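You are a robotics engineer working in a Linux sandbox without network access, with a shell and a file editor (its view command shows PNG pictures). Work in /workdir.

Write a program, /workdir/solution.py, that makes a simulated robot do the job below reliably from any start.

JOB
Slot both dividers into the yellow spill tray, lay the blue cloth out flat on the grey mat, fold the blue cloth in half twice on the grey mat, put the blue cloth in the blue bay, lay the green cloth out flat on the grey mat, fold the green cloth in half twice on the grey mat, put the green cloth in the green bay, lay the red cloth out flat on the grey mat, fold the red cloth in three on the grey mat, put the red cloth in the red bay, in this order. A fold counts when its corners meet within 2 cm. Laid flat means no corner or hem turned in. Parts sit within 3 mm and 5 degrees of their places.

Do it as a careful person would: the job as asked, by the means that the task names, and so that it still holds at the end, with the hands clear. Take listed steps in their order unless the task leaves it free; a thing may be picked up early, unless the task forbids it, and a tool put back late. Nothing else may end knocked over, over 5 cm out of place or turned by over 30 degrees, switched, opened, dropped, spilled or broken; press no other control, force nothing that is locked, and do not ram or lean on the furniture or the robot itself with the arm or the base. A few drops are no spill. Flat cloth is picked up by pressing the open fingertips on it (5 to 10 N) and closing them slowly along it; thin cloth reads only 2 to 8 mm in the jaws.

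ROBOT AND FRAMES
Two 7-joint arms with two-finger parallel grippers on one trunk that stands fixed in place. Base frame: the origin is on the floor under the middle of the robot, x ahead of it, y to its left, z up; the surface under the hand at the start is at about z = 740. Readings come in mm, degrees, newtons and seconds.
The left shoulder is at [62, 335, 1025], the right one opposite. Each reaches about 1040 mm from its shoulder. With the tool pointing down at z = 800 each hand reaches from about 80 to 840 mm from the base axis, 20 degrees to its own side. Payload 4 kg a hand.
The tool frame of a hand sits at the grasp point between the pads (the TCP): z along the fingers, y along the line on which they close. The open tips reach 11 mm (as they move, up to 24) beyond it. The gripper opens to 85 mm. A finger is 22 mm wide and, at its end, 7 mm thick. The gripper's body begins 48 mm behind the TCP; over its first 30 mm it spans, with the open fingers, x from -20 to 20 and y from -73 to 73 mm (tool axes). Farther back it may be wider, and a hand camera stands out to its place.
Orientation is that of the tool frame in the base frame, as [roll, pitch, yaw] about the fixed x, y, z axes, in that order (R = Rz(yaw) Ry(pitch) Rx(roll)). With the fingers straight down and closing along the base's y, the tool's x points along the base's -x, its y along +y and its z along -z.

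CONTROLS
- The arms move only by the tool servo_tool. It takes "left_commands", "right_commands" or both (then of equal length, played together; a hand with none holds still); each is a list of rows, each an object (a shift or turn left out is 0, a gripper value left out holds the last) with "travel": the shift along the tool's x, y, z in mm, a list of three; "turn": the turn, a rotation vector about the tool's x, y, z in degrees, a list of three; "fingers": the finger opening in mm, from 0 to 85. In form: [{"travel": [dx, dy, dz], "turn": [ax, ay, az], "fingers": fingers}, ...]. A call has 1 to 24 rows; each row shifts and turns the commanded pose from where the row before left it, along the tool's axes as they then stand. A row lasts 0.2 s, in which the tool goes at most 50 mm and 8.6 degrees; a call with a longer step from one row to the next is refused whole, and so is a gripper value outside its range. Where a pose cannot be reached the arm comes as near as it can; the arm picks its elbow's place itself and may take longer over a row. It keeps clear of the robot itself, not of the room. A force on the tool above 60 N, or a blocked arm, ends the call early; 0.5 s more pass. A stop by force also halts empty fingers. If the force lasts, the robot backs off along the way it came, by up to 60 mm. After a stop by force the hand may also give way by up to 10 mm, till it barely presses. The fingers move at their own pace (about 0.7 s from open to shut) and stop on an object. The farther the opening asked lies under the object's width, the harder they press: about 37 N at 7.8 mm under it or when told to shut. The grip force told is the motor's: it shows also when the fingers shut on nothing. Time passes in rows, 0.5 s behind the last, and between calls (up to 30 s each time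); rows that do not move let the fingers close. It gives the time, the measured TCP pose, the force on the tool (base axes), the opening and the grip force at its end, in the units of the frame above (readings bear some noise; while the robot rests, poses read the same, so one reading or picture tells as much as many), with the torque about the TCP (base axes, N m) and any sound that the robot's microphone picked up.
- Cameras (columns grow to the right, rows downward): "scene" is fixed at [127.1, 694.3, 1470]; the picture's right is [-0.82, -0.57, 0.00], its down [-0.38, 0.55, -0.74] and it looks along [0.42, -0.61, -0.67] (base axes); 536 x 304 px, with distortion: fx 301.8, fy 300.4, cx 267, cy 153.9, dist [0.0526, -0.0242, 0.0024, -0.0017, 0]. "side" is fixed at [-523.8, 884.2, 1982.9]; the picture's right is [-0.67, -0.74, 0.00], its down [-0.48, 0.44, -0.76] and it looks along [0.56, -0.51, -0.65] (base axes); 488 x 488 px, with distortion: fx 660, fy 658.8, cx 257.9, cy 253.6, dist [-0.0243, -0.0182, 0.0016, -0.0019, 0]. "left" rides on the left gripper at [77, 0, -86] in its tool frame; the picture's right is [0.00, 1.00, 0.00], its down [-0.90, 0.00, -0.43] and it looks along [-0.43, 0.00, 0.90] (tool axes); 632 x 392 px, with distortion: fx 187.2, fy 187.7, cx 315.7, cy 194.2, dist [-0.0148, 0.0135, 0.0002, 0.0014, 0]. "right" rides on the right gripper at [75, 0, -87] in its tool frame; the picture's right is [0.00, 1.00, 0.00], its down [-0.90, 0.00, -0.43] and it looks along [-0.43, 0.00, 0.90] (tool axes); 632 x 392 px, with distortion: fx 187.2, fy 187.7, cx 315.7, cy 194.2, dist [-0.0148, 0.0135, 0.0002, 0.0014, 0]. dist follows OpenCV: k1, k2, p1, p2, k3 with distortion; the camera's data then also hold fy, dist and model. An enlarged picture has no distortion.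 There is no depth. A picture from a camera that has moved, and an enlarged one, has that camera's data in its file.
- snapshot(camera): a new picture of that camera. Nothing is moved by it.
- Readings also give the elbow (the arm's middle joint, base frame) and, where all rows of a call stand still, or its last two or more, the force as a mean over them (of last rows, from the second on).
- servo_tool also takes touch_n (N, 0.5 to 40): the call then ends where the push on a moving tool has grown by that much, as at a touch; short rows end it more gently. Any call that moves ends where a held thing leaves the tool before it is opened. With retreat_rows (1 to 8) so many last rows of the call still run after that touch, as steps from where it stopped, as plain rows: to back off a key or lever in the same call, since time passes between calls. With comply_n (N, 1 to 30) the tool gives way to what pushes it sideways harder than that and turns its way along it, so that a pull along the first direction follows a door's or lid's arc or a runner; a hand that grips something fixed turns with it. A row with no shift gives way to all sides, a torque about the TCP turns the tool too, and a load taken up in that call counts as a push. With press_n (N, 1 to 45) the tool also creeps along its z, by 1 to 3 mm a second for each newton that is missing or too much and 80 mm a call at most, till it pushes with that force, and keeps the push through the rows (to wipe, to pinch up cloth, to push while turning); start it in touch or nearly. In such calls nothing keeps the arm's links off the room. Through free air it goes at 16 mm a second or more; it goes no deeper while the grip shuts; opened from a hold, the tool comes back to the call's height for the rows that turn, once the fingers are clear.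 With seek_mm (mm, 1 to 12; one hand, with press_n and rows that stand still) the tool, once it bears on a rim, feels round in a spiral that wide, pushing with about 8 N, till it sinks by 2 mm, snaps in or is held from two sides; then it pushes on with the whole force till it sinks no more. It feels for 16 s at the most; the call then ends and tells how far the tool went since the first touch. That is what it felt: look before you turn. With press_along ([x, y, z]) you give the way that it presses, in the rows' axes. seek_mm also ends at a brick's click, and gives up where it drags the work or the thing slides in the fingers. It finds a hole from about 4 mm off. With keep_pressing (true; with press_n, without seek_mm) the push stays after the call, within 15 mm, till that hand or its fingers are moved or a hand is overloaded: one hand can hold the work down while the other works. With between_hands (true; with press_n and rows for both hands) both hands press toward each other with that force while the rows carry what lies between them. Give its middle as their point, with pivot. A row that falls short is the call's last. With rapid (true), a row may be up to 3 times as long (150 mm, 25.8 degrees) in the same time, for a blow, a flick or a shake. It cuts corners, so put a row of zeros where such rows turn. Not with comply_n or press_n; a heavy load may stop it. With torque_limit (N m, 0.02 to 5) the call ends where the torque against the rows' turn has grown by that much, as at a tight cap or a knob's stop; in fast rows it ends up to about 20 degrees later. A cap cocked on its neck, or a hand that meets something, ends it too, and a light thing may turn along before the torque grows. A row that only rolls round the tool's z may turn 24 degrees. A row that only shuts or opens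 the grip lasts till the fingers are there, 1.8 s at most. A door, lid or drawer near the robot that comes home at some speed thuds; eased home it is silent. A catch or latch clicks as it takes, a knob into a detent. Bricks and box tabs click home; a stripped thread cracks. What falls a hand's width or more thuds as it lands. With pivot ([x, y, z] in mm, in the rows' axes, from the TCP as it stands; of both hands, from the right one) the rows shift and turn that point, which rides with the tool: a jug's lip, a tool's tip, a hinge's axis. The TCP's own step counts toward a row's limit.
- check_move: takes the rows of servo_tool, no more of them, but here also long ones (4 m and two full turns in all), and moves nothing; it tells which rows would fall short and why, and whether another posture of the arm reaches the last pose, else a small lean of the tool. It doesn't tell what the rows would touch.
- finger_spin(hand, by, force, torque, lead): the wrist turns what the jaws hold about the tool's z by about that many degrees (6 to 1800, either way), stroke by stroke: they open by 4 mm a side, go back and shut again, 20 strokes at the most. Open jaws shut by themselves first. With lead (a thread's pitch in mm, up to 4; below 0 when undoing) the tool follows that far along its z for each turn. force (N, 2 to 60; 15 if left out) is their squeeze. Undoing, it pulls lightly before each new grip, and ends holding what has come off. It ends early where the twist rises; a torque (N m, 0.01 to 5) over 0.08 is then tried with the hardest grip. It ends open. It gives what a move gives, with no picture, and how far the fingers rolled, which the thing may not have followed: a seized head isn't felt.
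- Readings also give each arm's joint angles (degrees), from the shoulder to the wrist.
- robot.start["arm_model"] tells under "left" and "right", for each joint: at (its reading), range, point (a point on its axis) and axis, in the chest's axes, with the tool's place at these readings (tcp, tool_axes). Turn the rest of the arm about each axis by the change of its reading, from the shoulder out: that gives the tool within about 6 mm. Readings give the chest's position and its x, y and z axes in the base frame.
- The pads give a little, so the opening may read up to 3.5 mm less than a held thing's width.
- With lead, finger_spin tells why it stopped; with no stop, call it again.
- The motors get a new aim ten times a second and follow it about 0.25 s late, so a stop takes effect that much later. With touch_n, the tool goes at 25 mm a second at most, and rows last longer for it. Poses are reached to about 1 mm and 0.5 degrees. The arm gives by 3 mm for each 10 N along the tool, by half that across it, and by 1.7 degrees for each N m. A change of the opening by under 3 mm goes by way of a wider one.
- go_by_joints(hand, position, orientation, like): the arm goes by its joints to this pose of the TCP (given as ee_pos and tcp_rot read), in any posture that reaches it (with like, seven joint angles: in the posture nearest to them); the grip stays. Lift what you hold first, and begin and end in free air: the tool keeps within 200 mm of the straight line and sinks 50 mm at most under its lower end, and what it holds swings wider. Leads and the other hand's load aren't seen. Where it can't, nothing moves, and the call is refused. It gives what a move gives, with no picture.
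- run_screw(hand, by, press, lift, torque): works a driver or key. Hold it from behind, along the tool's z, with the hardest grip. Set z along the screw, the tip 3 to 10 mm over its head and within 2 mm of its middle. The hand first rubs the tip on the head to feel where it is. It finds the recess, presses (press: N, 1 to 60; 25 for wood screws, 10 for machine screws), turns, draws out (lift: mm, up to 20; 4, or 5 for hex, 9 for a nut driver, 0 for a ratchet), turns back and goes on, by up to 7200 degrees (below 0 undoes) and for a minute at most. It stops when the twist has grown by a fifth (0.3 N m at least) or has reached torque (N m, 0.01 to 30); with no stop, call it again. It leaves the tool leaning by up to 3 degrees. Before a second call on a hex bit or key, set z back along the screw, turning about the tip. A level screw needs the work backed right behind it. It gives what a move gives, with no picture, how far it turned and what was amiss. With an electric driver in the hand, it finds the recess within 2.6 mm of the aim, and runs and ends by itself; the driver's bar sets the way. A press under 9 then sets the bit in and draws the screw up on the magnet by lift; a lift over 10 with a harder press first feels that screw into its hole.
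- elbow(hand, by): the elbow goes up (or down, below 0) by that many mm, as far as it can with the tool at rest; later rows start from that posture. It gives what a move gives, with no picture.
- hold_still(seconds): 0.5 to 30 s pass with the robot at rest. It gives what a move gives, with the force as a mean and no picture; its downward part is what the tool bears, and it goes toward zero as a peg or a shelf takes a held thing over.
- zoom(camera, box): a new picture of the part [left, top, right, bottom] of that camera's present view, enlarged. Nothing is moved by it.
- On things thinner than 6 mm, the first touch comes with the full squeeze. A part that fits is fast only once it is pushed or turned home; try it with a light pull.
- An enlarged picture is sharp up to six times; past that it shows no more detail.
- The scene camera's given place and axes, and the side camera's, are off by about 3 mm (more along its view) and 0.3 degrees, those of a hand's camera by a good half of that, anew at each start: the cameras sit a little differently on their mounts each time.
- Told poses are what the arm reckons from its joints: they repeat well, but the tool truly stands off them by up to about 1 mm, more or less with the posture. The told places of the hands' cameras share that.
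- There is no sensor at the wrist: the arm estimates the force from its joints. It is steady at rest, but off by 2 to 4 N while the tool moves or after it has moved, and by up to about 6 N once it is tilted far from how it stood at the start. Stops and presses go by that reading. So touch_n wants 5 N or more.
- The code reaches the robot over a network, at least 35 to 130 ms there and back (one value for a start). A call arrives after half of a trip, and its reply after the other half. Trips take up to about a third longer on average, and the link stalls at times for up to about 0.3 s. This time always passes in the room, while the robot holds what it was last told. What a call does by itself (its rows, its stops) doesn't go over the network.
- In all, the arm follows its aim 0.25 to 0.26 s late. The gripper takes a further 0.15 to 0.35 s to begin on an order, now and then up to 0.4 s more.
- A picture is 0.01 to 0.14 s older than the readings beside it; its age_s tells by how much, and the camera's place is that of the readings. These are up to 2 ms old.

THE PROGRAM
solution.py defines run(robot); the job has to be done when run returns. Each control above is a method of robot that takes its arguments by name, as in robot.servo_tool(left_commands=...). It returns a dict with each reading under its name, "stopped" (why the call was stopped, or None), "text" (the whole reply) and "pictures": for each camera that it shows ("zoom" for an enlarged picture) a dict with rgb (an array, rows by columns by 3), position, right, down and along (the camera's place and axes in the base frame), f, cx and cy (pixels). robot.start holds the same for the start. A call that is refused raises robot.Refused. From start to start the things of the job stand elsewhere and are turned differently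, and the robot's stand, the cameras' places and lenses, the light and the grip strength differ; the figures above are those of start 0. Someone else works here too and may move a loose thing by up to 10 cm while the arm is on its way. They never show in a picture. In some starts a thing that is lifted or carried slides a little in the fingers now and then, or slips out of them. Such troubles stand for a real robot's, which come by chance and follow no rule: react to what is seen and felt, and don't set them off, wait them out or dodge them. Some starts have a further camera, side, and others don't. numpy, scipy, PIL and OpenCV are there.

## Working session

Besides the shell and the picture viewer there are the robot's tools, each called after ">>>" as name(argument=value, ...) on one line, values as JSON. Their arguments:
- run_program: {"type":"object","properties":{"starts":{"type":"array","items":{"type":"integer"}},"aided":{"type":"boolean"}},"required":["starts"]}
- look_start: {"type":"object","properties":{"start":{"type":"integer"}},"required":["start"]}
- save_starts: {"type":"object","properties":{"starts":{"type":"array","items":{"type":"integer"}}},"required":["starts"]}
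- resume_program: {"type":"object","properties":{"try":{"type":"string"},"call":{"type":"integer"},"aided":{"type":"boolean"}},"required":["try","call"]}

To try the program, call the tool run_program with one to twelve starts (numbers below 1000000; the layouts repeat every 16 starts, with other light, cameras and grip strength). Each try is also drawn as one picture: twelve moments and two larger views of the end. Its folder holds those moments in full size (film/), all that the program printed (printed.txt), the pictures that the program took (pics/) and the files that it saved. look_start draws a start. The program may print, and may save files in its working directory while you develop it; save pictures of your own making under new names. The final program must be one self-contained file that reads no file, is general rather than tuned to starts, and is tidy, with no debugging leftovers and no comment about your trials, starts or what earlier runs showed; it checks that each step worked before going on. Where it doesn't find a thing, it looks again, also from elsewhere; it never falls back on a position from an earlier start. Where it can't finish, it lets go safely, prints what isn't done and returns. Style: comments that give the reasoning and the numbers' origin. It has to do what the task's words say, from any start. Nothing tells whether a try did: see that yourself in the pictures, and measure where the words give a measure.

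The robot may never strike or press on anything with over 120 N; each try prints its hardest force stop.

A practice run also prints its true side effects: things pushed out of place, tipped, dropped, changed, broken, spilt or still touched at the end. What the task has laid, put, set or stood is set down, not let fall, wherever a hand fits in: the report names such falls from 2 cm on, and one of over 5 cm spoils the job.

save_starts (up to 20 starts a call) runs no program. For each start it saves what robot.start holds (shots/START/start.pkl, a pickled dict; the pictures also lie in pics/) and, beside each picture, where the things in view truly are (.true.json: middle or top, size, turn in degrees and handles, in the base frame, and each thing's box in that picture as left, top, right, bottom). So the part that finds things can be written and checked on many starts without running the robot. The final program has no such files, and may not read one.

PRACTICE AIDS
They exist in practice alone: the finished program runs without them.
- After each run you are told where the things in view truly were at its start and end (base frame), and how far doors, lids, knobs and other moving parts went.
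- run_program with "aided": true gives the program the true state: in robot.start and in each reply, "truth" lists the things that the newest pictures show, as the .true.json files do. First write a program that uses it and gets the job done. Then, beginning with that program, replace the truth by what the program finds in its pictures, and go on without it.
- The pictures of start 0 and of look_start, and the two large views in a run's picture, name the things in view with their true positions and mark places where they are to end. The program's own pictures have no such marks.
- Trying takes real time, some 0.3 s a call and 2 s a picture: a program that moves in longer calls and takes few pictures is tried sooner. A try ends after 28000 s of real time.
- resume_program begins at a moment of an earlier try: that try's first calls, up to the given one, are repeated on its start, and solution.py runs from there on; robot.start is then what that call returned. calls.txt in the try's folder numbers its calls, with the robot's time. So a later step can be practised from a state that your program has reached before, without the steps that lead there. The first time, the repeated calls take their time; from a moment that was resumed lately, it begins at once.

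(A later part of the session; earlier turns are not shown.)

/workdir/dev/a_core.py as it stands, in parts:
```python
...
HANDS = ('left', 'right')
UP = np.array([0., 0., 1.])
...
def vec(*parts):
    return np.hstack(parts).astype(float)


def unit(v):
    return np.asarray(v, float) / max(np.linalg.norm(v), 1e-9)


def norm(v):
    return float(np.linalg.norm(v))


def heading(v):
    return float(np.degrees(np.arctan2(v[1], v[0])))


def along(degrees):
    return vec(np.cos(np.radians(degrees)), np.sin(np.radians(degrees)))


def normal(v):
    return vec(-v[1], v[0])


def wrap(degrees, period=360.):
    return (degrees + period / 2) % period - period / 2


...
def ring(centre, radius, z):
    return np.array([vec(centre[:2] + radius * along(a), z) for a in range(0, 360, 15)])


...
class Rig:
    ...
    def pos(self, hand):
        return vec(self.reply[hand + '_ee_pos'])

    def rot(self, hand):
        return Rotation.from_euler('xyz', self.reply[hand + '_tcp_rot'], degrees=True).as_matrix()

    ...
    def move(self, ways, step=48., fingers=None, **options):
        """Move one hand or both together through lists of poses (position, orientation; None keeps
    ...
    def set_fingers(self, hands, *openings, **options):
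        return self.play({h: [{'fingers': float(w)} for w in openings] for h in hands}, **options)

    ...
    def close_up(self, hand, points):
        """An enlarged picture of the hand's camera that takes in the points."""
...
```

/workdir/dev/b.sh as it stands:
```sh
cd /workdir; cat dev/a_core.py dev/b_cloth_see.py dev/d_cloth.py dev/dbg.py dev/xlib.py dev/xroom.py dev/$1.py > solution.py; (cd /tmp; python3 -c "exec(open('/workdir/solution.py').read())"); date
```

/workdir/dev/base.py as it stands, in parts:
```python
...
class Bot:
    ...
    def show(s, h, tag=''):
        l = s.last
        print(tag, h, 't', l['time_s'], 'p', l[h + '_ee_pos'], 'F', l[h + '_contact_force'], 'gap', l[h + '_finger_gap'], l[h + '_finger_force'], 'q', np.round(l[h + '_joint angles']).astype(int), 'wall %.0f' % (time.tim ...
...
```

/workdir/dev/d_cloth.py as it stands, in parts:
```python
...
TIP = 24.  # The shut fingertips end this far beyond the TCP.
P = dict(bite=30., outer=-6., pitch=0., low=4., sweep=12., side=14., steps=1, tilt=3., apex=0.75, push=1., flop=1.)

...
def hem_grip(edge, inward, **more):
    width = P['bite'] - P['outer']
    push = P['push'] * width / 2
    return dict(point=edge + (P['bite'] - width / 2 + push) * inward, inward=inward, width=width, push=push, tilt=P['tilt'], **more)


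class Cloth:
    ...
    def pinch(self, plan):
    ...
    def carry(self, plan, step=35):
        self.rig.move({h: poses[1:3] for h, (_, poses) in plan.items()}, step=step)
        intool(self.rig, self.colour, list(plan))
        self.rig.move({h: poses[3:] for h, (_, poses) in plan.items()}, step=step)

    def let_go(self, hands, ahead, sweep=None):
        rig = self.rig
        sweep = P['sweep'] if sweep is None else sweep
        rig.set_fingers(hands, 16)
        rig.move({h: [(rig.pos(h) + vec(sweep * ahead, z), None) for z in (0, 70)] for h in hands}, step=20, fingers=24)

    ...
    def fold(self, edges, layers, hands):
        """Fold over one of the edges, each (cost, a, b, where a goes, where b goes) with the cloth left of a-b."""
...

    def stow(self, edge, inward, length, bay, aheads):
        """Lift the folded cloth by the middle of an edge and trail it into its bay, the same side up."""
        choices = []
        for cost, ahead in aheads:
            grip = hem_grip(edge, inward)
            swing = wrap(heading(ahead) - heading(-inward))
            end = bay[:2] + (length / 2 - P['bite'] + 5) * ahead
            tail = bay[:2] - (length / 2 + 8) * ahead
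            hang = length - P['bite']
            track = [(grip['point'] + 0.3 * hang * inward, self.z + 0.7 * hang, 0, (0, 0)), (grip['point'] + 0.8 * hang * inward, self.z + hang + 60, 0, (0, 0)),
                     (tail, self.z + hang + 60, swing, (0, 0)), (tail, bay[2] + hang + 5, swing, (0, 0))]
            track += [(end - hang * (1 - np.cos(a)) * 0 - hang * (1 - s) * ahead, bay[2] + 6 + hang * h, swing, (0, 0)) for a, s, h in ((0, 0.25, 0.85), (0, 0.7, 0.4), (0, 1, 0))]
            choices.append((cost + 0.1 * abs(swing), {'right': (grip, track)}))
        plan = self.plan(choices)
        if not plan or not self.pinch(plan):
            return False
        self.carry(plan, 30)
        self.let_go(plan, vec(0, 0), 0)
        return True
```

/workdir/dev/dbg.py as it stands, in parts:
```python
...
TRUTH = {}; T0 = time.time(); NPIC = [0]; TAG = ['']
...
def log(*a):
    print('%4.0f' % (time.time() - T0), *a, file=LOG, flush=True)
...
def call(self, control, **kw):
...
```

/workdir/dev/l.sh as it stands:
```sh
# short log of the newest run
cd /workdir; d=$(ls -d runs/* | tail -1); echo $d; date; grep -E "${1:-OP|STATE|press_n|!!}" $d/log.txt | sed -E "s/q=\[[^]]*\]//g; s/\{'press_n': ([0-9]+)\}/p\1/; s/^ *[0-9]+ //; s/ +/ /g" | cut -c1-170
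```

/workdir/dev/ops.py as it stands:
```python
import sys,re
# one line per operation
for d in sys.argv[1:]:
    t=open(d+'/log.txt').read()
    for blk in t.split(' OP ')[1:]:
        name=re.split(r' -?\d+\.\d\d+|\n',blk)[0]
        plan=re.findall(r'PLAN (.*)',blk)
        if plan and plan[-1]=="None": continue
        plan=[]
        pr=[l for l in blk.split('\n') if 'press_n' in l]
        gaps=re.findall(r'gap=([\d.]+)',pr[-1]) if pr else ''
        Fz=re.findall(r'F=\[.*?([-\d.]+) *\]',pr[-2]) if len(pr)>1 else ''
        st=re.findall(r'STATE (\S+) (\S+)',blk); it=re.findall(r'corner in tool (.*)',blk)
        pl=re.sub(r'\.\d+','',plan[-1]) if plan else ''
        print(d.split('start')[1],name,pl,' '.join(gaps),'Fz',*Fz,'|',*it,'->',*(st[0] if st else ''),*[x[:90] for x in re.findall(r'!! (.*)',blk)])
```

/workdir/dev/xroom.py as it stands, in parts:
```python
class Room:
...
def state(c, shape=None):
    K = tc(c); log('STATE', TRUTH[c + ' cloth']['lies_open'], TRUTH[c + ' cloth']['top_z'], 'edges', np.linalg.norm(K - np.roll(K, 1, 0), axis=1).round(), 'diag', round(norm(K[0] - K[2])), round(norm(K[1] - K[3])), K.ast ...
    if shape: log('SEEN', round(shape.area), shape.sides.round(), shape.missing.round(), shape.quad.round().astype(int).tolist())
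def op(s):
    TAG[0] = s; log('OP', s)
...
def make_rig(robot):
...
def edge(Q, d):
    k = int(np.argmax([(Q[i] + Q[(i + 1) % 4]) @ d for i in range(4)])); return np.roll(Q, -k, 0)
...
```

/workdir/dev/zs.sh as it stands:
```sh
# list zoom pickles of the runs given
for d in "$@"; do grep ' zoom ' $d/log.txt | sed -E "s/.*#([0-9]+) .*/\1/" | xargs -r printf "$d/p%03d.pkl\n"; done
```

```bash
cd /workdir; bash dev/l.sh; d=$(ls -d runs/* | tail -1); python3 dev/show.py 3 420 $(bash dev/zs.sh $d)
```

```text
runs/014_start3
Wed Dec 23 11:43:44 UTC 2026
STATE 0.51 757.0 edges [ 9. 258. 14. 247.] diag 255 250 [[353, -126, 742], [360, 132, 742], [350, 129, 752], [350, -118, 743]]
OP fold2x2
#5 t=174.7 p7 L p=[459.2 112.4 764.2] F=[-2.1 -1.4 8.4] gap=45.2 R p=[351.5 112.1 767.3] F=[-4.1 -1.9 4. ] gap=45.6 
#6 t=177.7 p7 L p=[460.5 92.2 767.6] F=[0.8 4.7 7.1] gap=3.2 R p=[352.5 92.1 769.1] F=[-3.5 4.6 5.5] gap=2.5 
STATE 0.24 770.0 edges [ 5. 134. 128. 10.] diag 12 130 [[353, -126, 742], [442, -27, 759], [357, -123, 753], [354, -121, 744]]
OP stow
#14 t=199.1 p7 R p=[ 413. -112. 764.4] F=[-3.3 -0.8 6.2] gap=49.6 
#15 t=202.2 p7 R p=[413. -89.6 769. ] F=[-2.8 -2.6 6.9] gap=9.1 
STATE 0.24 771.0 edges [ 7. 128. 132. 19.] diag 22 125 [[376, -324, 745], [451, -222, 761], [359, -316, 757], [373, -318, 745]]
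```

View /tmp/m.png

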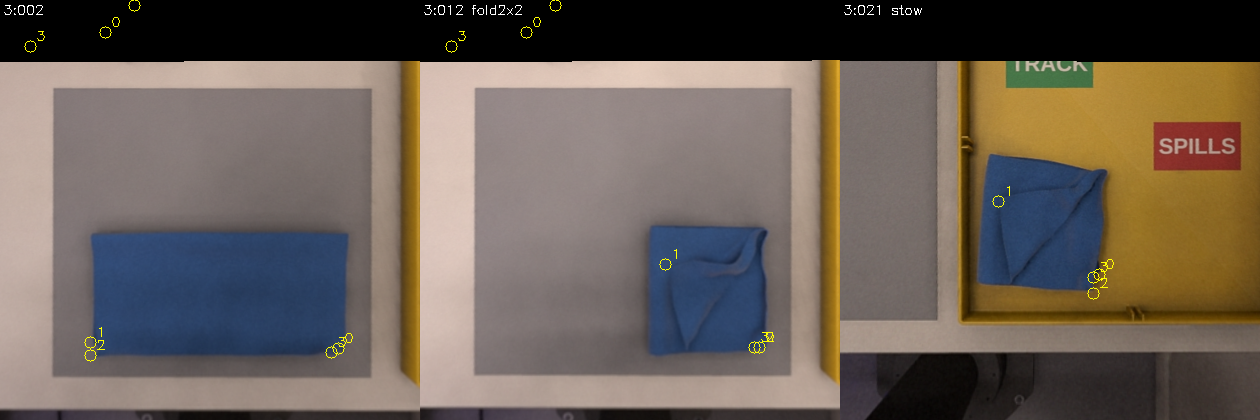

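```bash
cd /workdir; cat > dev/x7.py <<'E'
def run(robot):
    rig = make_rig(robot); room = Room(); c = 'blue'; C = Cloth(rig, room, c, 258)
    def look(where=None, **k):
        s = C.look(where, **k); state(c, s); return s
    s = look()
    P.update(bite=40, outer=-5)
    Q = edge(s.quad, Y); op('fold2x1'); C.fold([(0, Q[0], Q[1], Q[3], Q[2])], 3, 1)
    s = look()
    Q = edge(s.quad, -Y); op('stow'); P.update(bite=44)
    C.stow((Q[0] + Q[1]) / 2, normal(unit(Q[1] - Q[0])), norm(Q[2] - Q[1]), vec(TRUTH[c + ' bay']['top']), [(0, along(a)) for a in (0, 90, 180, 270)])
    look(vec(TRUTH[c + ' bay']['top'])[:2], hand='right')
E
bash dev/b.sh x7
```

```text
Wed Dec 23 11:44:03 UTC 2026
```

>>> resume_program(try="012_start3", call=72, aided=true)

```text
start 3: the program ran to its end; ended at 200 s after 20 calls; force stops 0; side effects: none; picture: runs/015_start3/film.png
truly, at the start (base frame, mm): long divider middle [781.0, -309.0, 765.0], turned -108.0 degrees; short divider middle [739.0, -296.0, 765.0], turned -108.0 degrees; blue cloth middle [442.0, 313.0, 757.0], its own corners [[404.0, 375.0, 741.0], [380.0, 275.0, 741.0], [542.0, 212.0, 741.0], [488.0, 426.0, 741.0]], 43% lying open; grey mat top [475.0, 10.0, 741.0], turned -90.0 degrees; blue bay top [419.0, -272.0, 744.0], turned -90.0 degrees; green cloth middle [723.0, 342.0, 758.0], its own corners [[736.0, 378.0, 741.0], [780.0, 289.0, 760.0], [753.0, 373.0, 789.0], [622.0, 386.0, 741.0]], 25% lying open; green bay top [590.0, -272.0, 744.0], turned -90.0 degrees; red cloth middle [721.0, 88.0, 759.0], its own corners [[682.0, 117.0, 741.0], [738.0, -8.0, 742.0], [687.0, 78.0, 785.0], [667.0, 195.0, 741.0]], 24% lying open; red bay top [505.0, -424.0, 744.0], turned -90.0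 degrees; spill tray middle [505.0, -340.0, 757.0], turned -90.0 degrees; divider stand middle [760.0, -302.0, 748.0], turned -108.0 degrees
truly, at the end (base frame, mm): long divider middle [781.0, -309.0, 765.0], turned -108.0 degrees; short divider middle [739.0, -296.0, 765.0], turned -108.0 degrees; blue cloth middle [419.0, -210.0, 757.0], its own corners [[353.0, -125.0, 742.0], [418.0, -262.0, 754.0], [363.0, -331.0, 752.0], [354.0, -126.0, 746.0]], 43% lying open; grey mat top [475.0, 10.0, 741.0], turned -90.0 degrees; blue bay top [419.0, -272.0, 744.0], turned -90.0 degrees; green cloth middle [723.0, 342.0, 758.0], its own corners [[736.0, 378.0, 741.0], [780.0, 289.0, 760.0], [753.0, 373.0, 789.0], [622.0, 386.0, 741.0]], 25% lying open; green bay top [590.0, -272.0, 744.0], turned -90.0 degrees; red cloth middle [721.0, 88.0, 759.0], its own corners [[682.0, 117.0, 741.0], [738.0, -8.0, 742.0], [687.0, 78.0, 785.0], [667.0, 195.0, 741.0]], 24% lying open; red bay top [505.0, -424.0, 744.0], turned -90.0 degrees; spill tray middle [505.0, -340.0, 757.0], turned -90.0 degrees
```

```bash
cd /workdir; bash dev/l.sh; d=$(ls -d runs/* | tail -1); python3 dev/show.py 3 420 $(bash dev/zs.sh $d)
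```

```text
runs/015_start3
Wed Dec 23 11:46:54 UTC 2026
STATE 0.51 757.0 edges [ 9. 258. 14. 247.] diag 255 250 [[353, -126, 742], [360, 132, 742], [350, 129, 752], [350, -118, 743]]
OP fold2x1
#4 t=170.1 p7 L p=[408.4 112.1 764.4] F=[-1.5 -0.8 7.8] gap=45.2 
#5 t=173.1 p7 L p=[410. 91.5 767.3] F=[0.8 1.8 5.4] gap=3.2 
STATE 0.27 768.0 edges [ 6. 76. 93. 30.] diag 25 75 [[353, -126, 742], [404, -71, 757], [356, -150, 749], [350, -121, 743]]
OP stow
#13 t=186.8 p7 R p=[ 410.4 -132.1 765.2] F=[-2.9 0.5 6.2] gap=49.6 
#14 t=189.9 p7 R p=[ 410.9 -110.5 769.9] F=[-1.1 -3.8 7. ] gap=3.6 
STATE 0.43 779.0 edges [ 4. 152. 88. 205.] diag 206 151 [[353, -125, 742], [418, -262, 754], [363, -331, 752], [354, -126, 746]]
```

View /tmp/m.png

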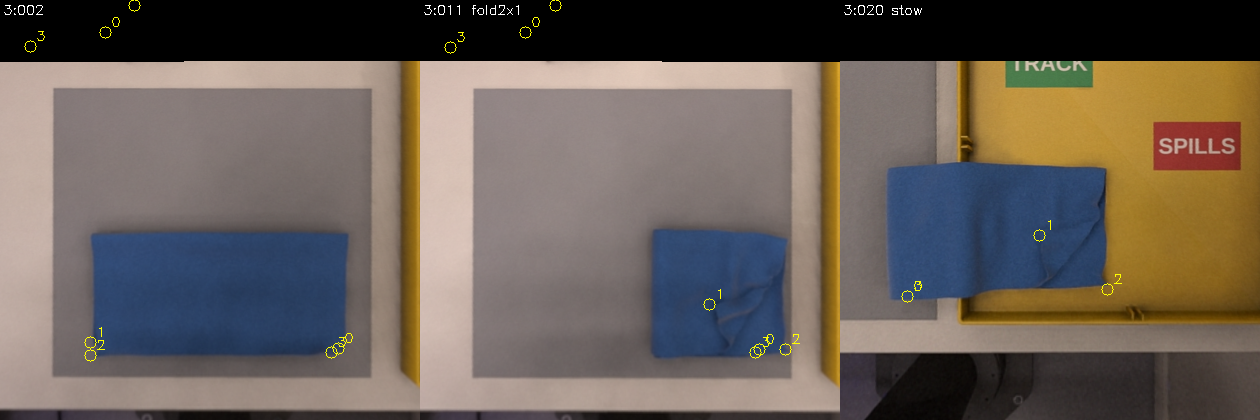

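```bash
cd /workdir; python3 - <<'E'
s=open('dev/d_cloth.py').read()
a=s.index("    def stow(")
s=s[:a]+'''    def drape(self, edges, length, hands):
        choices = []
        hang = length - P['bite']
        for cost, a, b, ahead in edges:
            e = unit(b - a)
            inward, spread = normal(e), norm(b - a) / 2 - P['side']
            swing = wrap(heading(ahead) - heading(-inward))
            first, tail = hem_grip((a + b) / 2, inward)['point'], self.mat + length / 4 * ahead
            path = [(first + 0.2 * hang * inward, 0.5 * hang, 0), (first + 0.75 * hang * inward, hang + 30, 0), (tail + 40 * ahead, hang + 30, swing),
                    (tail + 35 * ahead, hang + 5, swing), (tail - P['drag'] * ahead, 70, swing), (tail - 0.5 * length * ahead, 0.75 * (length / 2 - P['bite']) + 15, swing),
                    (tail - (P['bite'] + 15) * ahead, 30, swing), (tail - P['bite'] * ahead, 6 + P['low'], swing)]
            jobs = [(hem_grip((a + b) / 2 + offset * e, inward), [(xy + offset * along(heading(e) + s), self.z + z, s, (0, 0)) for xy, z, s in path])
                    for offset in ((-spread, spread) if hands == 2 else (0,))]
            for order in (HANDS, HANDS[::-1]):
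                choices.append((cost, dict(zip(order, jobs))))
        plan = self.plan(choices)
        if not plan or not self.pinch(plan):
            return False
        self.carry(plan, 30)
        self.let_go(plan, ahead, 0)
        return True

'''+s[a:]
s=s.replace("flop=1.)","flop=1., drag=185.)")
open('dev/d_cloth.py','w').write(s)
E
cat >> dev/xroom.py <<'E'
def variant():
    n = 0
    while True:
        try: os.close(os.open('/tmp/var%d' % n, os.O_CREAT | os.O_EXCL)); return n
        except FileExistsError: n += 1
E
rm -f /tmp/var*
cat > dev/x7.py <<'E'
def run(robot):
    v = variant(); rig = make_rig(robot); room = Room(); c = 'blue'; C = Cloth(rig, room, c, 258)
    def look(where=None, **k):
        s = C.look(where, **k); state(c, s); return s
    s = look()
    P.update(bite=40, outer=-5, side=26)
    Q = edge(s.quad, Y); op(['flip2', 'drape2', 'drape1'][v])
    if v == 0: P.update(bite=34); C.fold([(0, Q[0], Q[1], Q[3], Q[2])], 3, 2)
    else: C.drape([(0, Q[0], Q[1], Y)], 258, 3 - v)
    s = look()
    Q = edge(s.quad, Y if v == 0 else -Y); op('stow'); P.update(bite=44)
    C.stow((Q[0] + Q[1]) / 2, normal(unit(Q[1] - Q[0])), norm(Q[2] - Q[1]), vec(TRUTH[c + ' bay']['top']), [(0, along(a)) for a in (0, 90, 180, 270)])
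    look(vec(TRUTH[c + ' bay']['top'])[:2], hand='right')
E
bash dev/b.sh x7
```

```text
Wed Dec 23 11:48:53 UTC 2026
```

>>> resume_program(try="012_start3", call=72)

```text
start 3: the program ran to its end; ended at 213 s after 21 calls; force stops 0; side effects: none; picture: runs/016_start3/film.png
truly, at the start (base frame, mm): long divider middle [781.0, -309.0, 765.0], turned -108.0 degrees; short divider middle [739.0, -296.0, 765.0], turned -108.0 degrees; blue cloth middle [442.0, 313.0, 757.0], its own corners [[404.0, 375.0, 741.0], [380.0, 275.0, 741.0], [542.0, 212.0, 741.0], [488.0, 426.0, 741.0]], 43% lying open; grey mat top [475.0, 10.0, 741.0], turned -90.0 degrees; blue bay top [419.0, -272.0, 744.0], turned -90.0 degrees; green cloth middle [723.0, 342.0, 758.0], its own corners [[736.0, 378.0, 741.0], [780.0, 289.0, 760.0], [753.0, 373.0, 789.0], [622.0, 386.0, 741.0]], 25% lying open; green bay top [590.0, -272.0, 744.0], turned -90.0 degrees; red cloth middle [721.0, 88.0, 759.0], its own corners [[682.0, 117.0, 741.0], [738.0, -8.0, 742.0], [687.0, 78.0, 785.0], [667.0, 195.0, 741.0]], 24% lying open; red bay top [505.0, -424.0, 744.0], turned -90.0 degrees; spill tray middle [505.0, -340.0, 757.0], turned -90.0 degrees; divider stand middle [760.0, -302.0, 748.0], turned -108.0 degrees
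truly, at the end (base frame, mm): long divider middle [781.0, -309.0, 765.0], turned -108.0 degrees; short divider middle [739.0, -296.0, 765.0], turned -108.0 degrees; blue cloth middle [418.0, -272.0, 751.0], its own corners [[362.0, -331.0, 745.0], [364.0, -314.0, 765.0], [362.0, -341.0, 762.0], [360.0, -328.0, 746.0]], 23% lying open; grey mat top [475.0, 10.0, 741.0], turned -90.0 degrees; blue bay top [419.0, -272.0, 744.0], turned -90.0 degrees; green cloth middle [723.0, 342.0, 758.0], its own corners [[736.0, 378.0, 741.0], [780.0, 289.0, 760.0], [753.0, 373.0, 789.0], [622.0, 386.0, 741.0]], 25% lying open; green bay top [590.0, -272.0, 744.0], turned -90.0 degrees; red cloth middle [721.0, 88.0, 759.0], its own corners [[682.0, 117.0, 741.0], [738.0, -8.0, 742.0], [687.0, 78.0, 785.0], [667.0, 195.0, 741.0]], 24% lying open; red bay top [505.0, -424.0, 744.0], turned -90.0 degrees; spill tray middle [505.0, -340.0, 757.0], turned -90.0 degrees
```

>>> resume_program(try="012_start3", call=72, aided=true)

```text
start 3: the program ran to its end; ended at 218 s after 21 calls; force stops 0; side effects: none; picture: runs/017_start3/film.png
truly, at the start (base frame, mm): long divider middle [781.0, -309.0, 765.0], turned -108.0 degrees; short divider middle [739.0, -296.0, 765.0], turned -108.0 degrees; blue cloth middle [442.0, 313.0, 757.0], its own corners [[404.0, 375.0, 741.0], [380.0, 275.0, 741.0], [542.0, 212.0, 741.0], [488.0, 426.0, 741.0]], 43% lying open; grey mat top [475.0, 10.0, 741.0], turned -90.0 degrees; blue bay top [419.0, -272.0, 744.0], turned -90.0 degrees; green cloth middle [723.0, 342.0, 758.0], its own corners [[736.0, 378.0, 741.0], [780.0, 289.0, 760.0], [753.0, 373.0, 789.0], [622.0, 386.0, 741.0]], 25% lying open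; green bay top [590.0, -272.0, 744.0], turned -90.0 degrees; red cloth middle [721.0, 88.0, 759.0], its own corners [[682.0, 117.0, 741.0], [738.0, -8.0, 742.0], [687.0, 78.0, 785.0], [667.0, 195.0, 741.0]], 24% lying open; red bay top [505.0, -424.0, 744.0], turned -90.0 degrees; spill tray middle [505.0, -340.0, 757.0], turned -90.0 degrees; divider stand middle [760.0, -302.0, 748.0], turned -108.0 degrees
truly, at the end (base frame, mm): long divider middle [781.0, -309.0, 765.0], turned -108.0 degrees; short divider middle [739.0, -296.0, 765.0], turned -108.0 degrees; blue cloth middle [422.0, -268.0, 751.0], its own corners [[374.0, -189.0, 759.0], [367.0, -236.0, 747.0], [363.0, -225.0, 750.0], [350.0, -214.0, 757.0]], 28% lying open; grey mat top [475.0, 10.0, 741.0], turned -90.0 degrees; blue bay top [419.0, -272.0, 744.0], turned -90.0 degrees; green cloth middle [723.0, 342.0, 758.0], its own corners [[736.0, 378.0, 741.0], [780.0, 289.0, 760.0], [753.0, 373.0, 789.0], [622.0, 386.0, 741.0]], 25% lying open; green bay top [590.0, -272.0, 744.0], turned -90.0 degrees; red cloth middle [721.0, 88.0, 759.0], its own corners [[682.0, 117.0, 741.0], [738.0, -8.0, 742.0], [687.0, 78.0, 785.0], [667.0, 195.0, 741.0]], 24% lying open; red bay top [505.0, -424.0, 744.0], turned -90.0 degrees; spill tray middle [505.0, -340.0, 757.0], turned -90.0 degrees
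```

>>> resume_program(try="012_start3", call=72, aided=true)

```text
start 3: the program ran to its end; ended at 206 s after 20 calls; force stops 0; side effects: none; picture: runs/018_start3/film.png
truly, at the start (base frame, mm): long divider middle [781.0, -309.0, 765.0], turned -108.0 degrees; short divider middle [739.0, -296.0, 765.0], turned -108.0 degrees; blue cloth middle [442.0, 313.0, 757.0], its own corners [[404.0, 375.0, 741.0], [380.0, 275.0, 741.0], [542.0, 212.0, 741.0], [488.0, 426.0, 741.0]], 43% lying open; grey mat top [475.0, 10.0, 741.0], turned -90.0 degrees; blue bay top [419.0, -272.0, 744.0], turned -90.0 degrees; green cloth middle [723.0, 342.0, 758.0], its own corners [[736.0, 378.0, 741.0], [780.0, 289.0, 760.0], [753.0, 373.0, 789.0], [622.0, 386.0, 741.0]], 25% lying open; green bay top [590.0, -272.0, 744.0], turned -90.0 degrees; red cloth middle [721.0, 88.0, 759.0], its own corners [[682.0, 117.0, 741.0], [738.0, -8.0, 742.0], [687.0, 78.0, 785.0], [667.0, 195.0, 741.0]], 24% lying open; red bay top [505.0, -424.0, 744.0], turned -90.0 degrees; spill tray middle [505.0, -340.0, 757.0], turned -90.0 degrees; divider stand middle [760.0, -302.0, 748.0], turned -108.0 degrees
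truly, at the end (base frame, mm): long divider middle [781.0, -309.0, 765.0], turned -108.0 degrees; short divider middle [739.0, -296.0, 765.0], turned -108.0 degrees; blue cloth middle [416.0, -270.0, 750.0], its own corners [[352.0, -197.0, 755.0], [394.0, -223.0, 760.0], [372.0, -213.0, 755.0], [355.0, -200.0, 752.0]], 28% lying open; grey mat top [475.0, 10.0, 741.0], turned -90.0 degrees; blue bay top [419.0, -272.0, 744.0], turned -90.0 degrees; green cloth middle [723.0, 342.0, 758.0], its own corners [[736.0, 378.0, 741.0], [780.0, 289.0, 760.0], [753.0, 373.0, 789.0], [622.0, 386.0, 741.0]], 25% lying open; green bay top [590.0, -272.0, 744.0], turned -90.0 degrees; red cloth middle [721.0, 88.0, 759.0], its own corners [[682.0, 117.0, 741.0], [738.0, -8.0, 742.0], [687.0, 78.0, 785.0], [667.0, 195.0, 741.0]], 24% lying open; red bay top [505.0, -424.0, 744.0], turned -90.0 degrees; spill tray middle [505.0, -340.0, 757.0], turned -90.0 degrees
```

```bash
cd /workdir; python3 dev/ops.py runs/01[678]*; grep -h STATE runs/01[78]*/log.txt | cut -c1-150; python3 dev/show.py 3 380 $(for d in runs/01[678]*; do bash dev/zs.sh $d | sed -n 2p; done) $(for d in runs/01[678]*; do bash dev/zs.sh $d | sed -n 3p; done)
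```

```text
3 flip2  10.1 4.4 Fz 8.2 5.1 | left [ 107.2 -223.3   89.2] right [ 30.  284.3 102.5] -> 0.43 794.0
3 stow  8.0 Fz 6.6 | right [ 128.9 -342.   144.4] -> 0.43 794.0
3 drape2  2.9 3.2 Fz 6.8 7.2 | right [-83.8  -1.3  45.5] left [19.8  1.8 11.2] -> 0.29 763.0
3 stow  4.0 Fz 6.4 | right [-50.5  -4.6  84.2] -> 0.28 772.0
3 drape1  3.2 Fz 8. | left [-22.7  -0.3   4.4] -> 0.28 766.0
3 stow  5.5 Fz 6.6 | right [-25.2 -17.4  93. ] -> 0.28 767.0
   3 STATE 0.51 757.0 edges [  9. 258.  14. 247.] diag 255 250 [[353, -126, 742], [360, 132, 742], [350, 129, 752], [350, -118, 743]]
 116 STATE 0.29 763.0 edges [37. 58. 16. 19.] diag 49 33 [[442, 99, 746], [427, 43, 744], [418, 56, 746], [418, 72, 756]]
 204 STATE 0.28 772.0 edges [35. 49. 12. 18.] diag 39 30 [[374, -189, 759], [367, -236, 747], [363, -225, 750], [350, -214, 757]]
   3 STATE 0.51 757.0 edges [  9. 258.  14. 247.] diag 255 250 [[353, -126, 742], [360, 132, 742], [350, 129, 752], [350, -118, 743]]
  82 STATE 0.28 766.0 edges [ 7. 54. 27. 25.] diag 29 49 [[401, 80, 753], [447, 53, 761], [429, 71, 752], [404, 74, 750]]
 169 STATE 0.28 767.0 edges [ 5. 50. 25. 22.] diag 26 46 [[352, -197, 755], [394, -223, 760], [372, -213, 755], [355, -200, 752]]
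```

View /tmp/m.png

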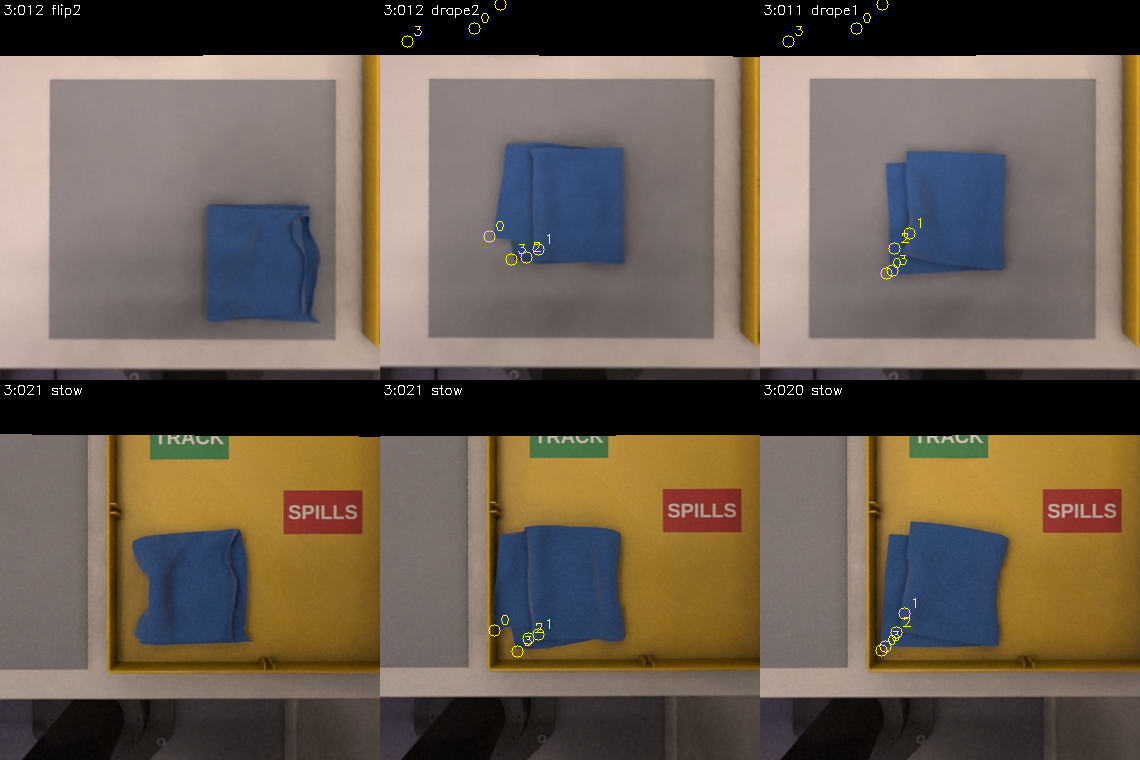

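```bash
cd /workdir
for d in runs/010*; do echo $d; grep -E "OP|STATE" $d/log.txt | grep -B1 -A1 "OP iron" | cut -c6-150 | sed -E 's/edges.*diag [0-9]+ [0-9]+//'; done | head -70
```

```text
runs/010_start0
STATE 0.94 759.0  [[536, 184, 742], [300, 188, 742], [294, -62, 742], [532, -50, 759]]
OP iron
STATE 0.93 758.0  [[546, 171, 742], [315, 169, 742], [313, -80, 742], [552, -67, 758]]

STATE 0.53 760.0  [[313, 170, 754], [322, 165, 742], [328, -88, 742], [302, -59, 742]]
OP iron
STATE 0.54 758.0  [[303, 172, 751], [322, 165, 742], [328, -88, 742], [305, -59, 742]]
runs/010_start1
runs/010_start11
runs/010_start2
STATE 0.94 760.0  [[347, -170, 749], [348, 83, 754], [580, 87, 742], [578, -147, 759]]
OP iron
STATE 0.96 755.0  [[345, -173, 744], [344, 84, 749], [581, 87, 742], [589, -157, 751]]

STATE 0.52 764.0  [[353, -171, 743], [358, 87, 742], [354, 84, 763], [335, -150, 742]]
OP iron
STATE 0.53 756.0  [[353, -171, 744], [358, 87, 743], [331, 92, 755], [324, -145, 741]]

STATE 0.97 760.0  [[583, -166, 755], [609, 84, 745], [358, 102, 750], [349, -140, 760]]
OP iron
STATE 1.0 754.0  [[588, -171, 754], [608, 84, 745], [351, 102, 747], [339, -152, 754]]

STATE 0.52 759.0  [[331, -150, 744], [363, 100, 759], [365, 100, 746], [347, -155, 746]]
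OP iron
STATE 0.6 758.0  [[287, -123, 741], [347, 126, 753], [365, 100, 743], [348, -154, 752]]

STATE 0.95 755.0  [[316, -165, 752], [602, -153, 743], [593, 93, 743], [307, 90, 742]]
OP iron
STATE 0.97 753.0  [[309, -170, 749], [600, -154, 747], [593, 94, 743], [305, 86, 742]]
runs/010_start4
runs/010_start7
```

```bash
cd /workdir; cat > dev/x8.py <<'E'
def run(robot):
    rig = make_rig(robot); room = Room(); c = 'blue'; C = Cloth(rig, room, c, 258)
    def look(where=None, **k):
        s = C.look(where, **k); state(c, s); return s
    def snap(tag):
        op(tag); state(c)
        for h in HANDS: rig.close_up(h, ring(rig.pos(h) + 16 * rig.rot(h)[:, 2], 38, rig.pos(h)[2] - 16))
    s = look()
    P.update(bite=34, outer=-5, side=24)
    def carry(plan, step):
        snap('shut'); rig.move({h: p[1:3] for h, (_, p) in plan.items()}, step=step); snap('apex')
        rig.move({h: p[3:] for h, (_, p) in plan.items()}, step=step); snap('end')
    def let_go(hands, ahead):
        rig.set_fingers(hands, 24); snap('open24')
        rig.set_fingers(hands, 60); snap('open60')
        rig.move({h: (rig.pos(h) + vec(45 * ahead, 2), None) for h in hands}, step=15); snap('swept')
        rig.move({h: (rig.pos(h) + vec(25 * ahead, 0), None) for h in hands}, step=15); snap('swept2')
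        rig.move({h: (rig.pos(h) + 40 * UP, None) for h in hands}, step=15); op('up'); state(c)
    C.carry, C.let_go = carry, let_go
    Q = edge(s.quad, Y); C.fold([(0, Q[0], Q[1], Q[3], Q[2])], 3, 2)
    s = look()
    rig.call('hold_still', seconds=5); state(c)
E
bash dev/b.sh x8
```

```text
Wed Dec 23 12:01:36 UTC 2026
```

>>> resume_program(try="012_start3", call=72, aided=true)

```text
start 3: the program ran to its end; ended at 201 s after 30 calls; force stops 0; side effects: none; picture: runs/019_start3/film.png
truly, at the start (base frame, mm): long divider middle [781.0, -309.0, 765.0], turned -108.0 degrees; short divider middle [739.0, -296.0, 765.0], turned -108.0 degrees; blue cloth middle [442.0, 313.0, 757.0], its own corners [[404.0, 375.0, 741.0], [380.0, 275.0, 741.0], [542.0, 212.0, 741.0], [488.0, 426.0, 741.0]], 43% lying open; grey mat top [475.0, 10.0, 741.0], turned -90.0 degrees; blue bay top [419.0, -272.0, 744.0], turned -90.0 degrees; green cloth middle [723.0, 342.0, 758.0], its own corners [[736.0, 378.0, 741.0], [780.0, 289.0, 760.0], [753.0, 373.0, 789.0], [622.0, 386.0, 741.0]], 25% lying open; green bay top [590.0, -272.0, 744.0], turned -90.0 degrees; red cloth middle [721.0, 88.0, 759.0], its own corners [[682.0, 117.0, 741.0], [738.0, -8.0, 742.0], [687.0, 78.0, 785.0], [667.0, 195.0, 741.0]], 24% lying open; red bay top [505.0, -424.0, 744.0], turned -90.0 degrees; spill tray middle [505.0, -340.0, 757.0], turned -90.0 degrees; divider stand middle [760.0, -302.0, 748.0], turned -108.0 degrees
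truly, at the end (base frame, mm): long divider middle [781.0, -309.0, 765.0], turned -108.0 degrees; short divider middle [739.0, -296.0, 765.0], turned -108.0 degrees; blue cloth middle [417.0, -62.0, 747.0], its own corners [[354.0, -126.0, 742.0], [429.0, -29.0, 752.0], [354.0, -127.0, 754.0], [354.0, -121.0, 744.0]], 25% lying open; grey mat top [475.0, 10.0, 741.0], turned -90.0 degrees; blue bay top [421.0, -299.0, 744.0], turned -88.0 degrees; green cloth middle [723.0, 342.0, 758.0], its own corners [[736.0, 378.0, 741.0], [780.0, 289.0, 760.0], [753.0, 373.0, 789.0], [622.0, 386.0, 741.0]], 25% lying open; green bay top [592.0, -294.0, 744.0], turned -88.0 degrees; red cloth middle [721.0, 88.0, 759.0], its own corners [[682.0, 117.0, 741.0], [738.0, -8.0, 742.0], [687.0, 78.0, 785.0], [667.0, 195.0, 741.0]], 24% lying open; red bay top [510.0, -448.0, 744.0], turned -88.0 degrees; spill tray middle [508.0, -364.0, 757.0], turned -88.0 degrees; divider stand middle [760.0, -302.0, 748.0], turned -108.0 degrees
```

```bash
cd /workdir; bash dev/l.sh | sed -E 's/edges.*diag [0-9]+ [0-9]+//'; d=$(ls -d runs/* | tail -1); RAW=1 python3 dev/show.py 4 400 $(bash dev/zs.sh $d | tail -n +2 | awk 'NR%2==0') $(bash dev/zs.sh $d | tail -n +2| awk 'NR%2==1')
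```

```text
runs/019_start3
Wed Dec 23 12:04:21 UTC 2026
STATE 0.51 757.0  [[353, -126, 742], [360, 132, 742], [350, 129, 752], [350, -118, 743]]
#5 t=174.7 p7 L p=[452.8 115.3 766.7] F=[-1.2 -1.1 7.5] gap=39.5 R p=[361.2 115.4 768.1] F=[-5.2 -1.5 4.5] gap=38.8 
#6 t=177.8 p7 L p=[453.4 97.6 768.3] F=[-1. 3.9 7.9] gap=10.1 R p=[361.7 98.4 770.7] F=[-4.2 3.8 8.4] gap=2.5 
OP shut
STATE 0.46 762.0  [[354, -126, 742], [368, 111, 751], [360, 98, 759], [355, -115, 744]]
OP apex
STATE 0.31 855.0  [[354, -126, 742], [442, 41, 769], [359, -3, 850], [355, -115, 744]]
OP end
STATE 0.24 770.0  [[354, -126, 742], [428, -21, 757], [361, -97, 766], [355, -122, 744]]
OP open24
STATE 0.24 772.0  [[354, -126, 742], [428, -21, 756], [359, -98, 772], [355, -121, 744]]
OP open60
STATE 0.24 770.0  [[354, -126, 742], [428, -19, 755], [357, -124, 757], [354, -121, 744]]
OP swept
STATE 0.24 767.0  [[354, -126, 742], [429, -27, 753], [356, -125, 757], [355, -121, 744]]
OP swept2
STATE 0.25 764.0  [[354, -126, 742], [429, -29, 752], [354, -127, 754], [354, -121, 744]]
OP up
STATE 0.25 764.0  [[354, -126, 742], [429, -29, 752], [354, -127, 754], [354, -121, 744]]
STATE 0.25 764.0  [[354, -126, 742], [429, -29, 752], [354, -127, 754], [354, -121, 744]]
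STATE 0.25 764.0  [[354, -126, 742], [429, -29, 752], [354, -127, 754], [354, -121, 744]]
```

View /tmp/m.png

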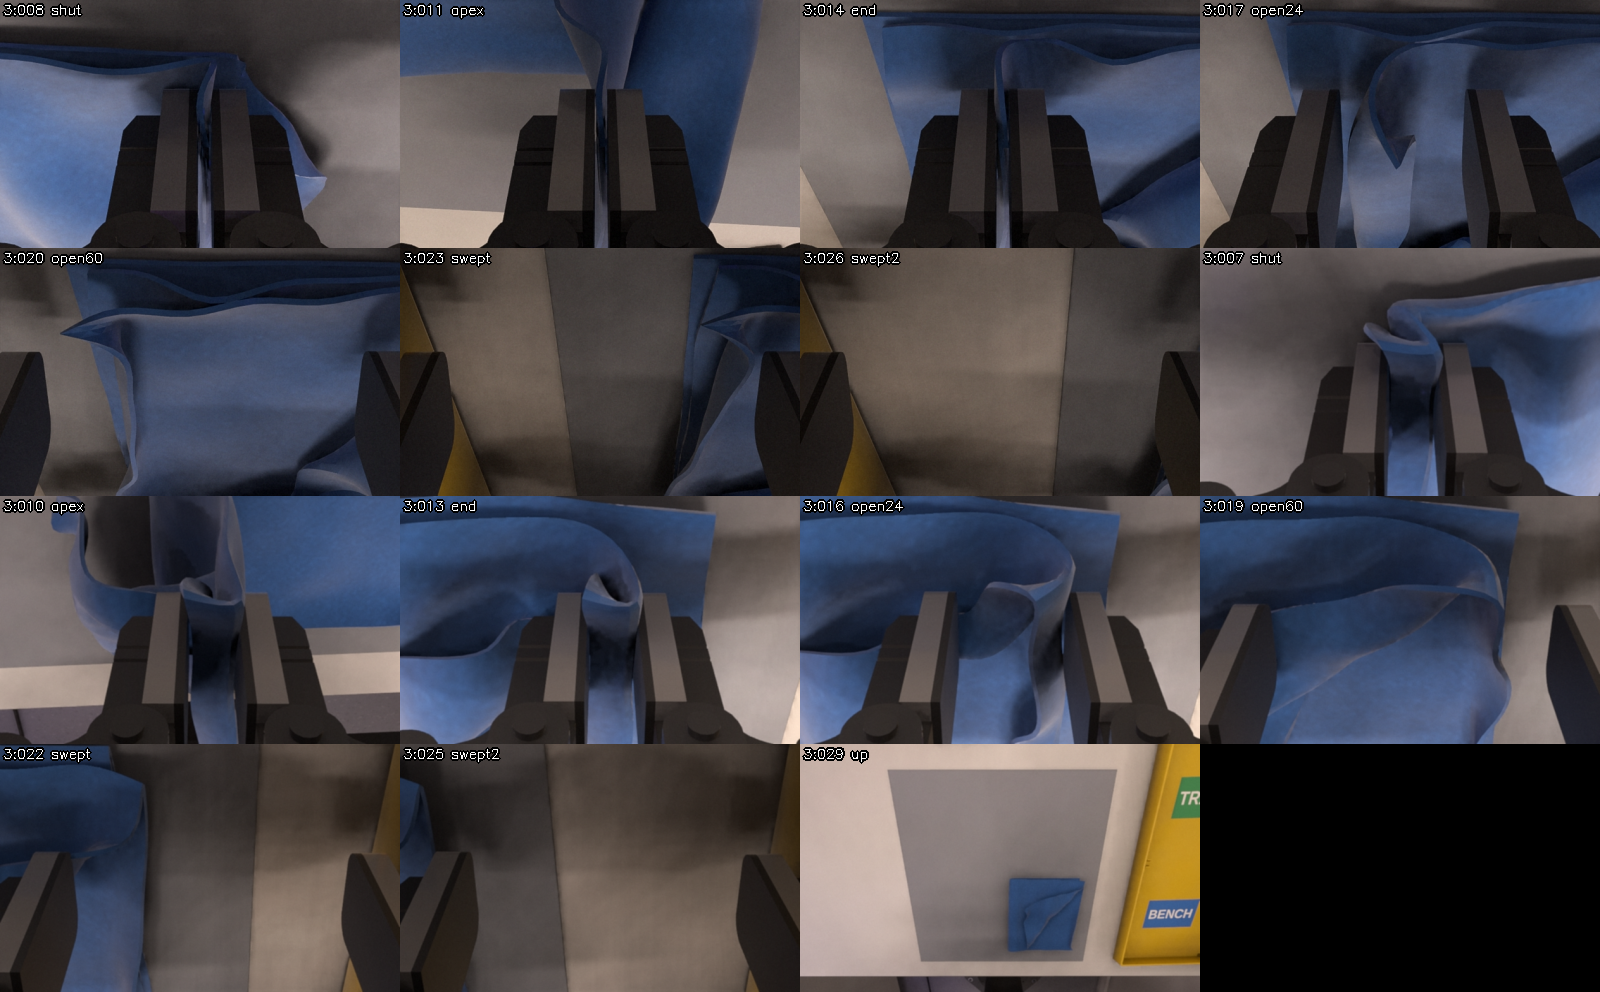

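```bash
cd /workdir
python3 - <<'E'
import glob,re,subprocess
fs=[]
for d in sorted(glob.glob('runs/009*')+glob.glob('runs/010*')):
    L=[l for l in open(d+'/log.txt') if ' zoom ' in l]
    for a,b in zip(L,L[1:]):
        if 'single' in b and 'single' not in a: fs.append(d+'/p%03d.pkl'%int(re.search(r'#(\d+)',b)[1]))
print(len(fs))
subprocess.run(['python3','dev/show.py','5','320']+fs[:20])
E
```

```text
22
```

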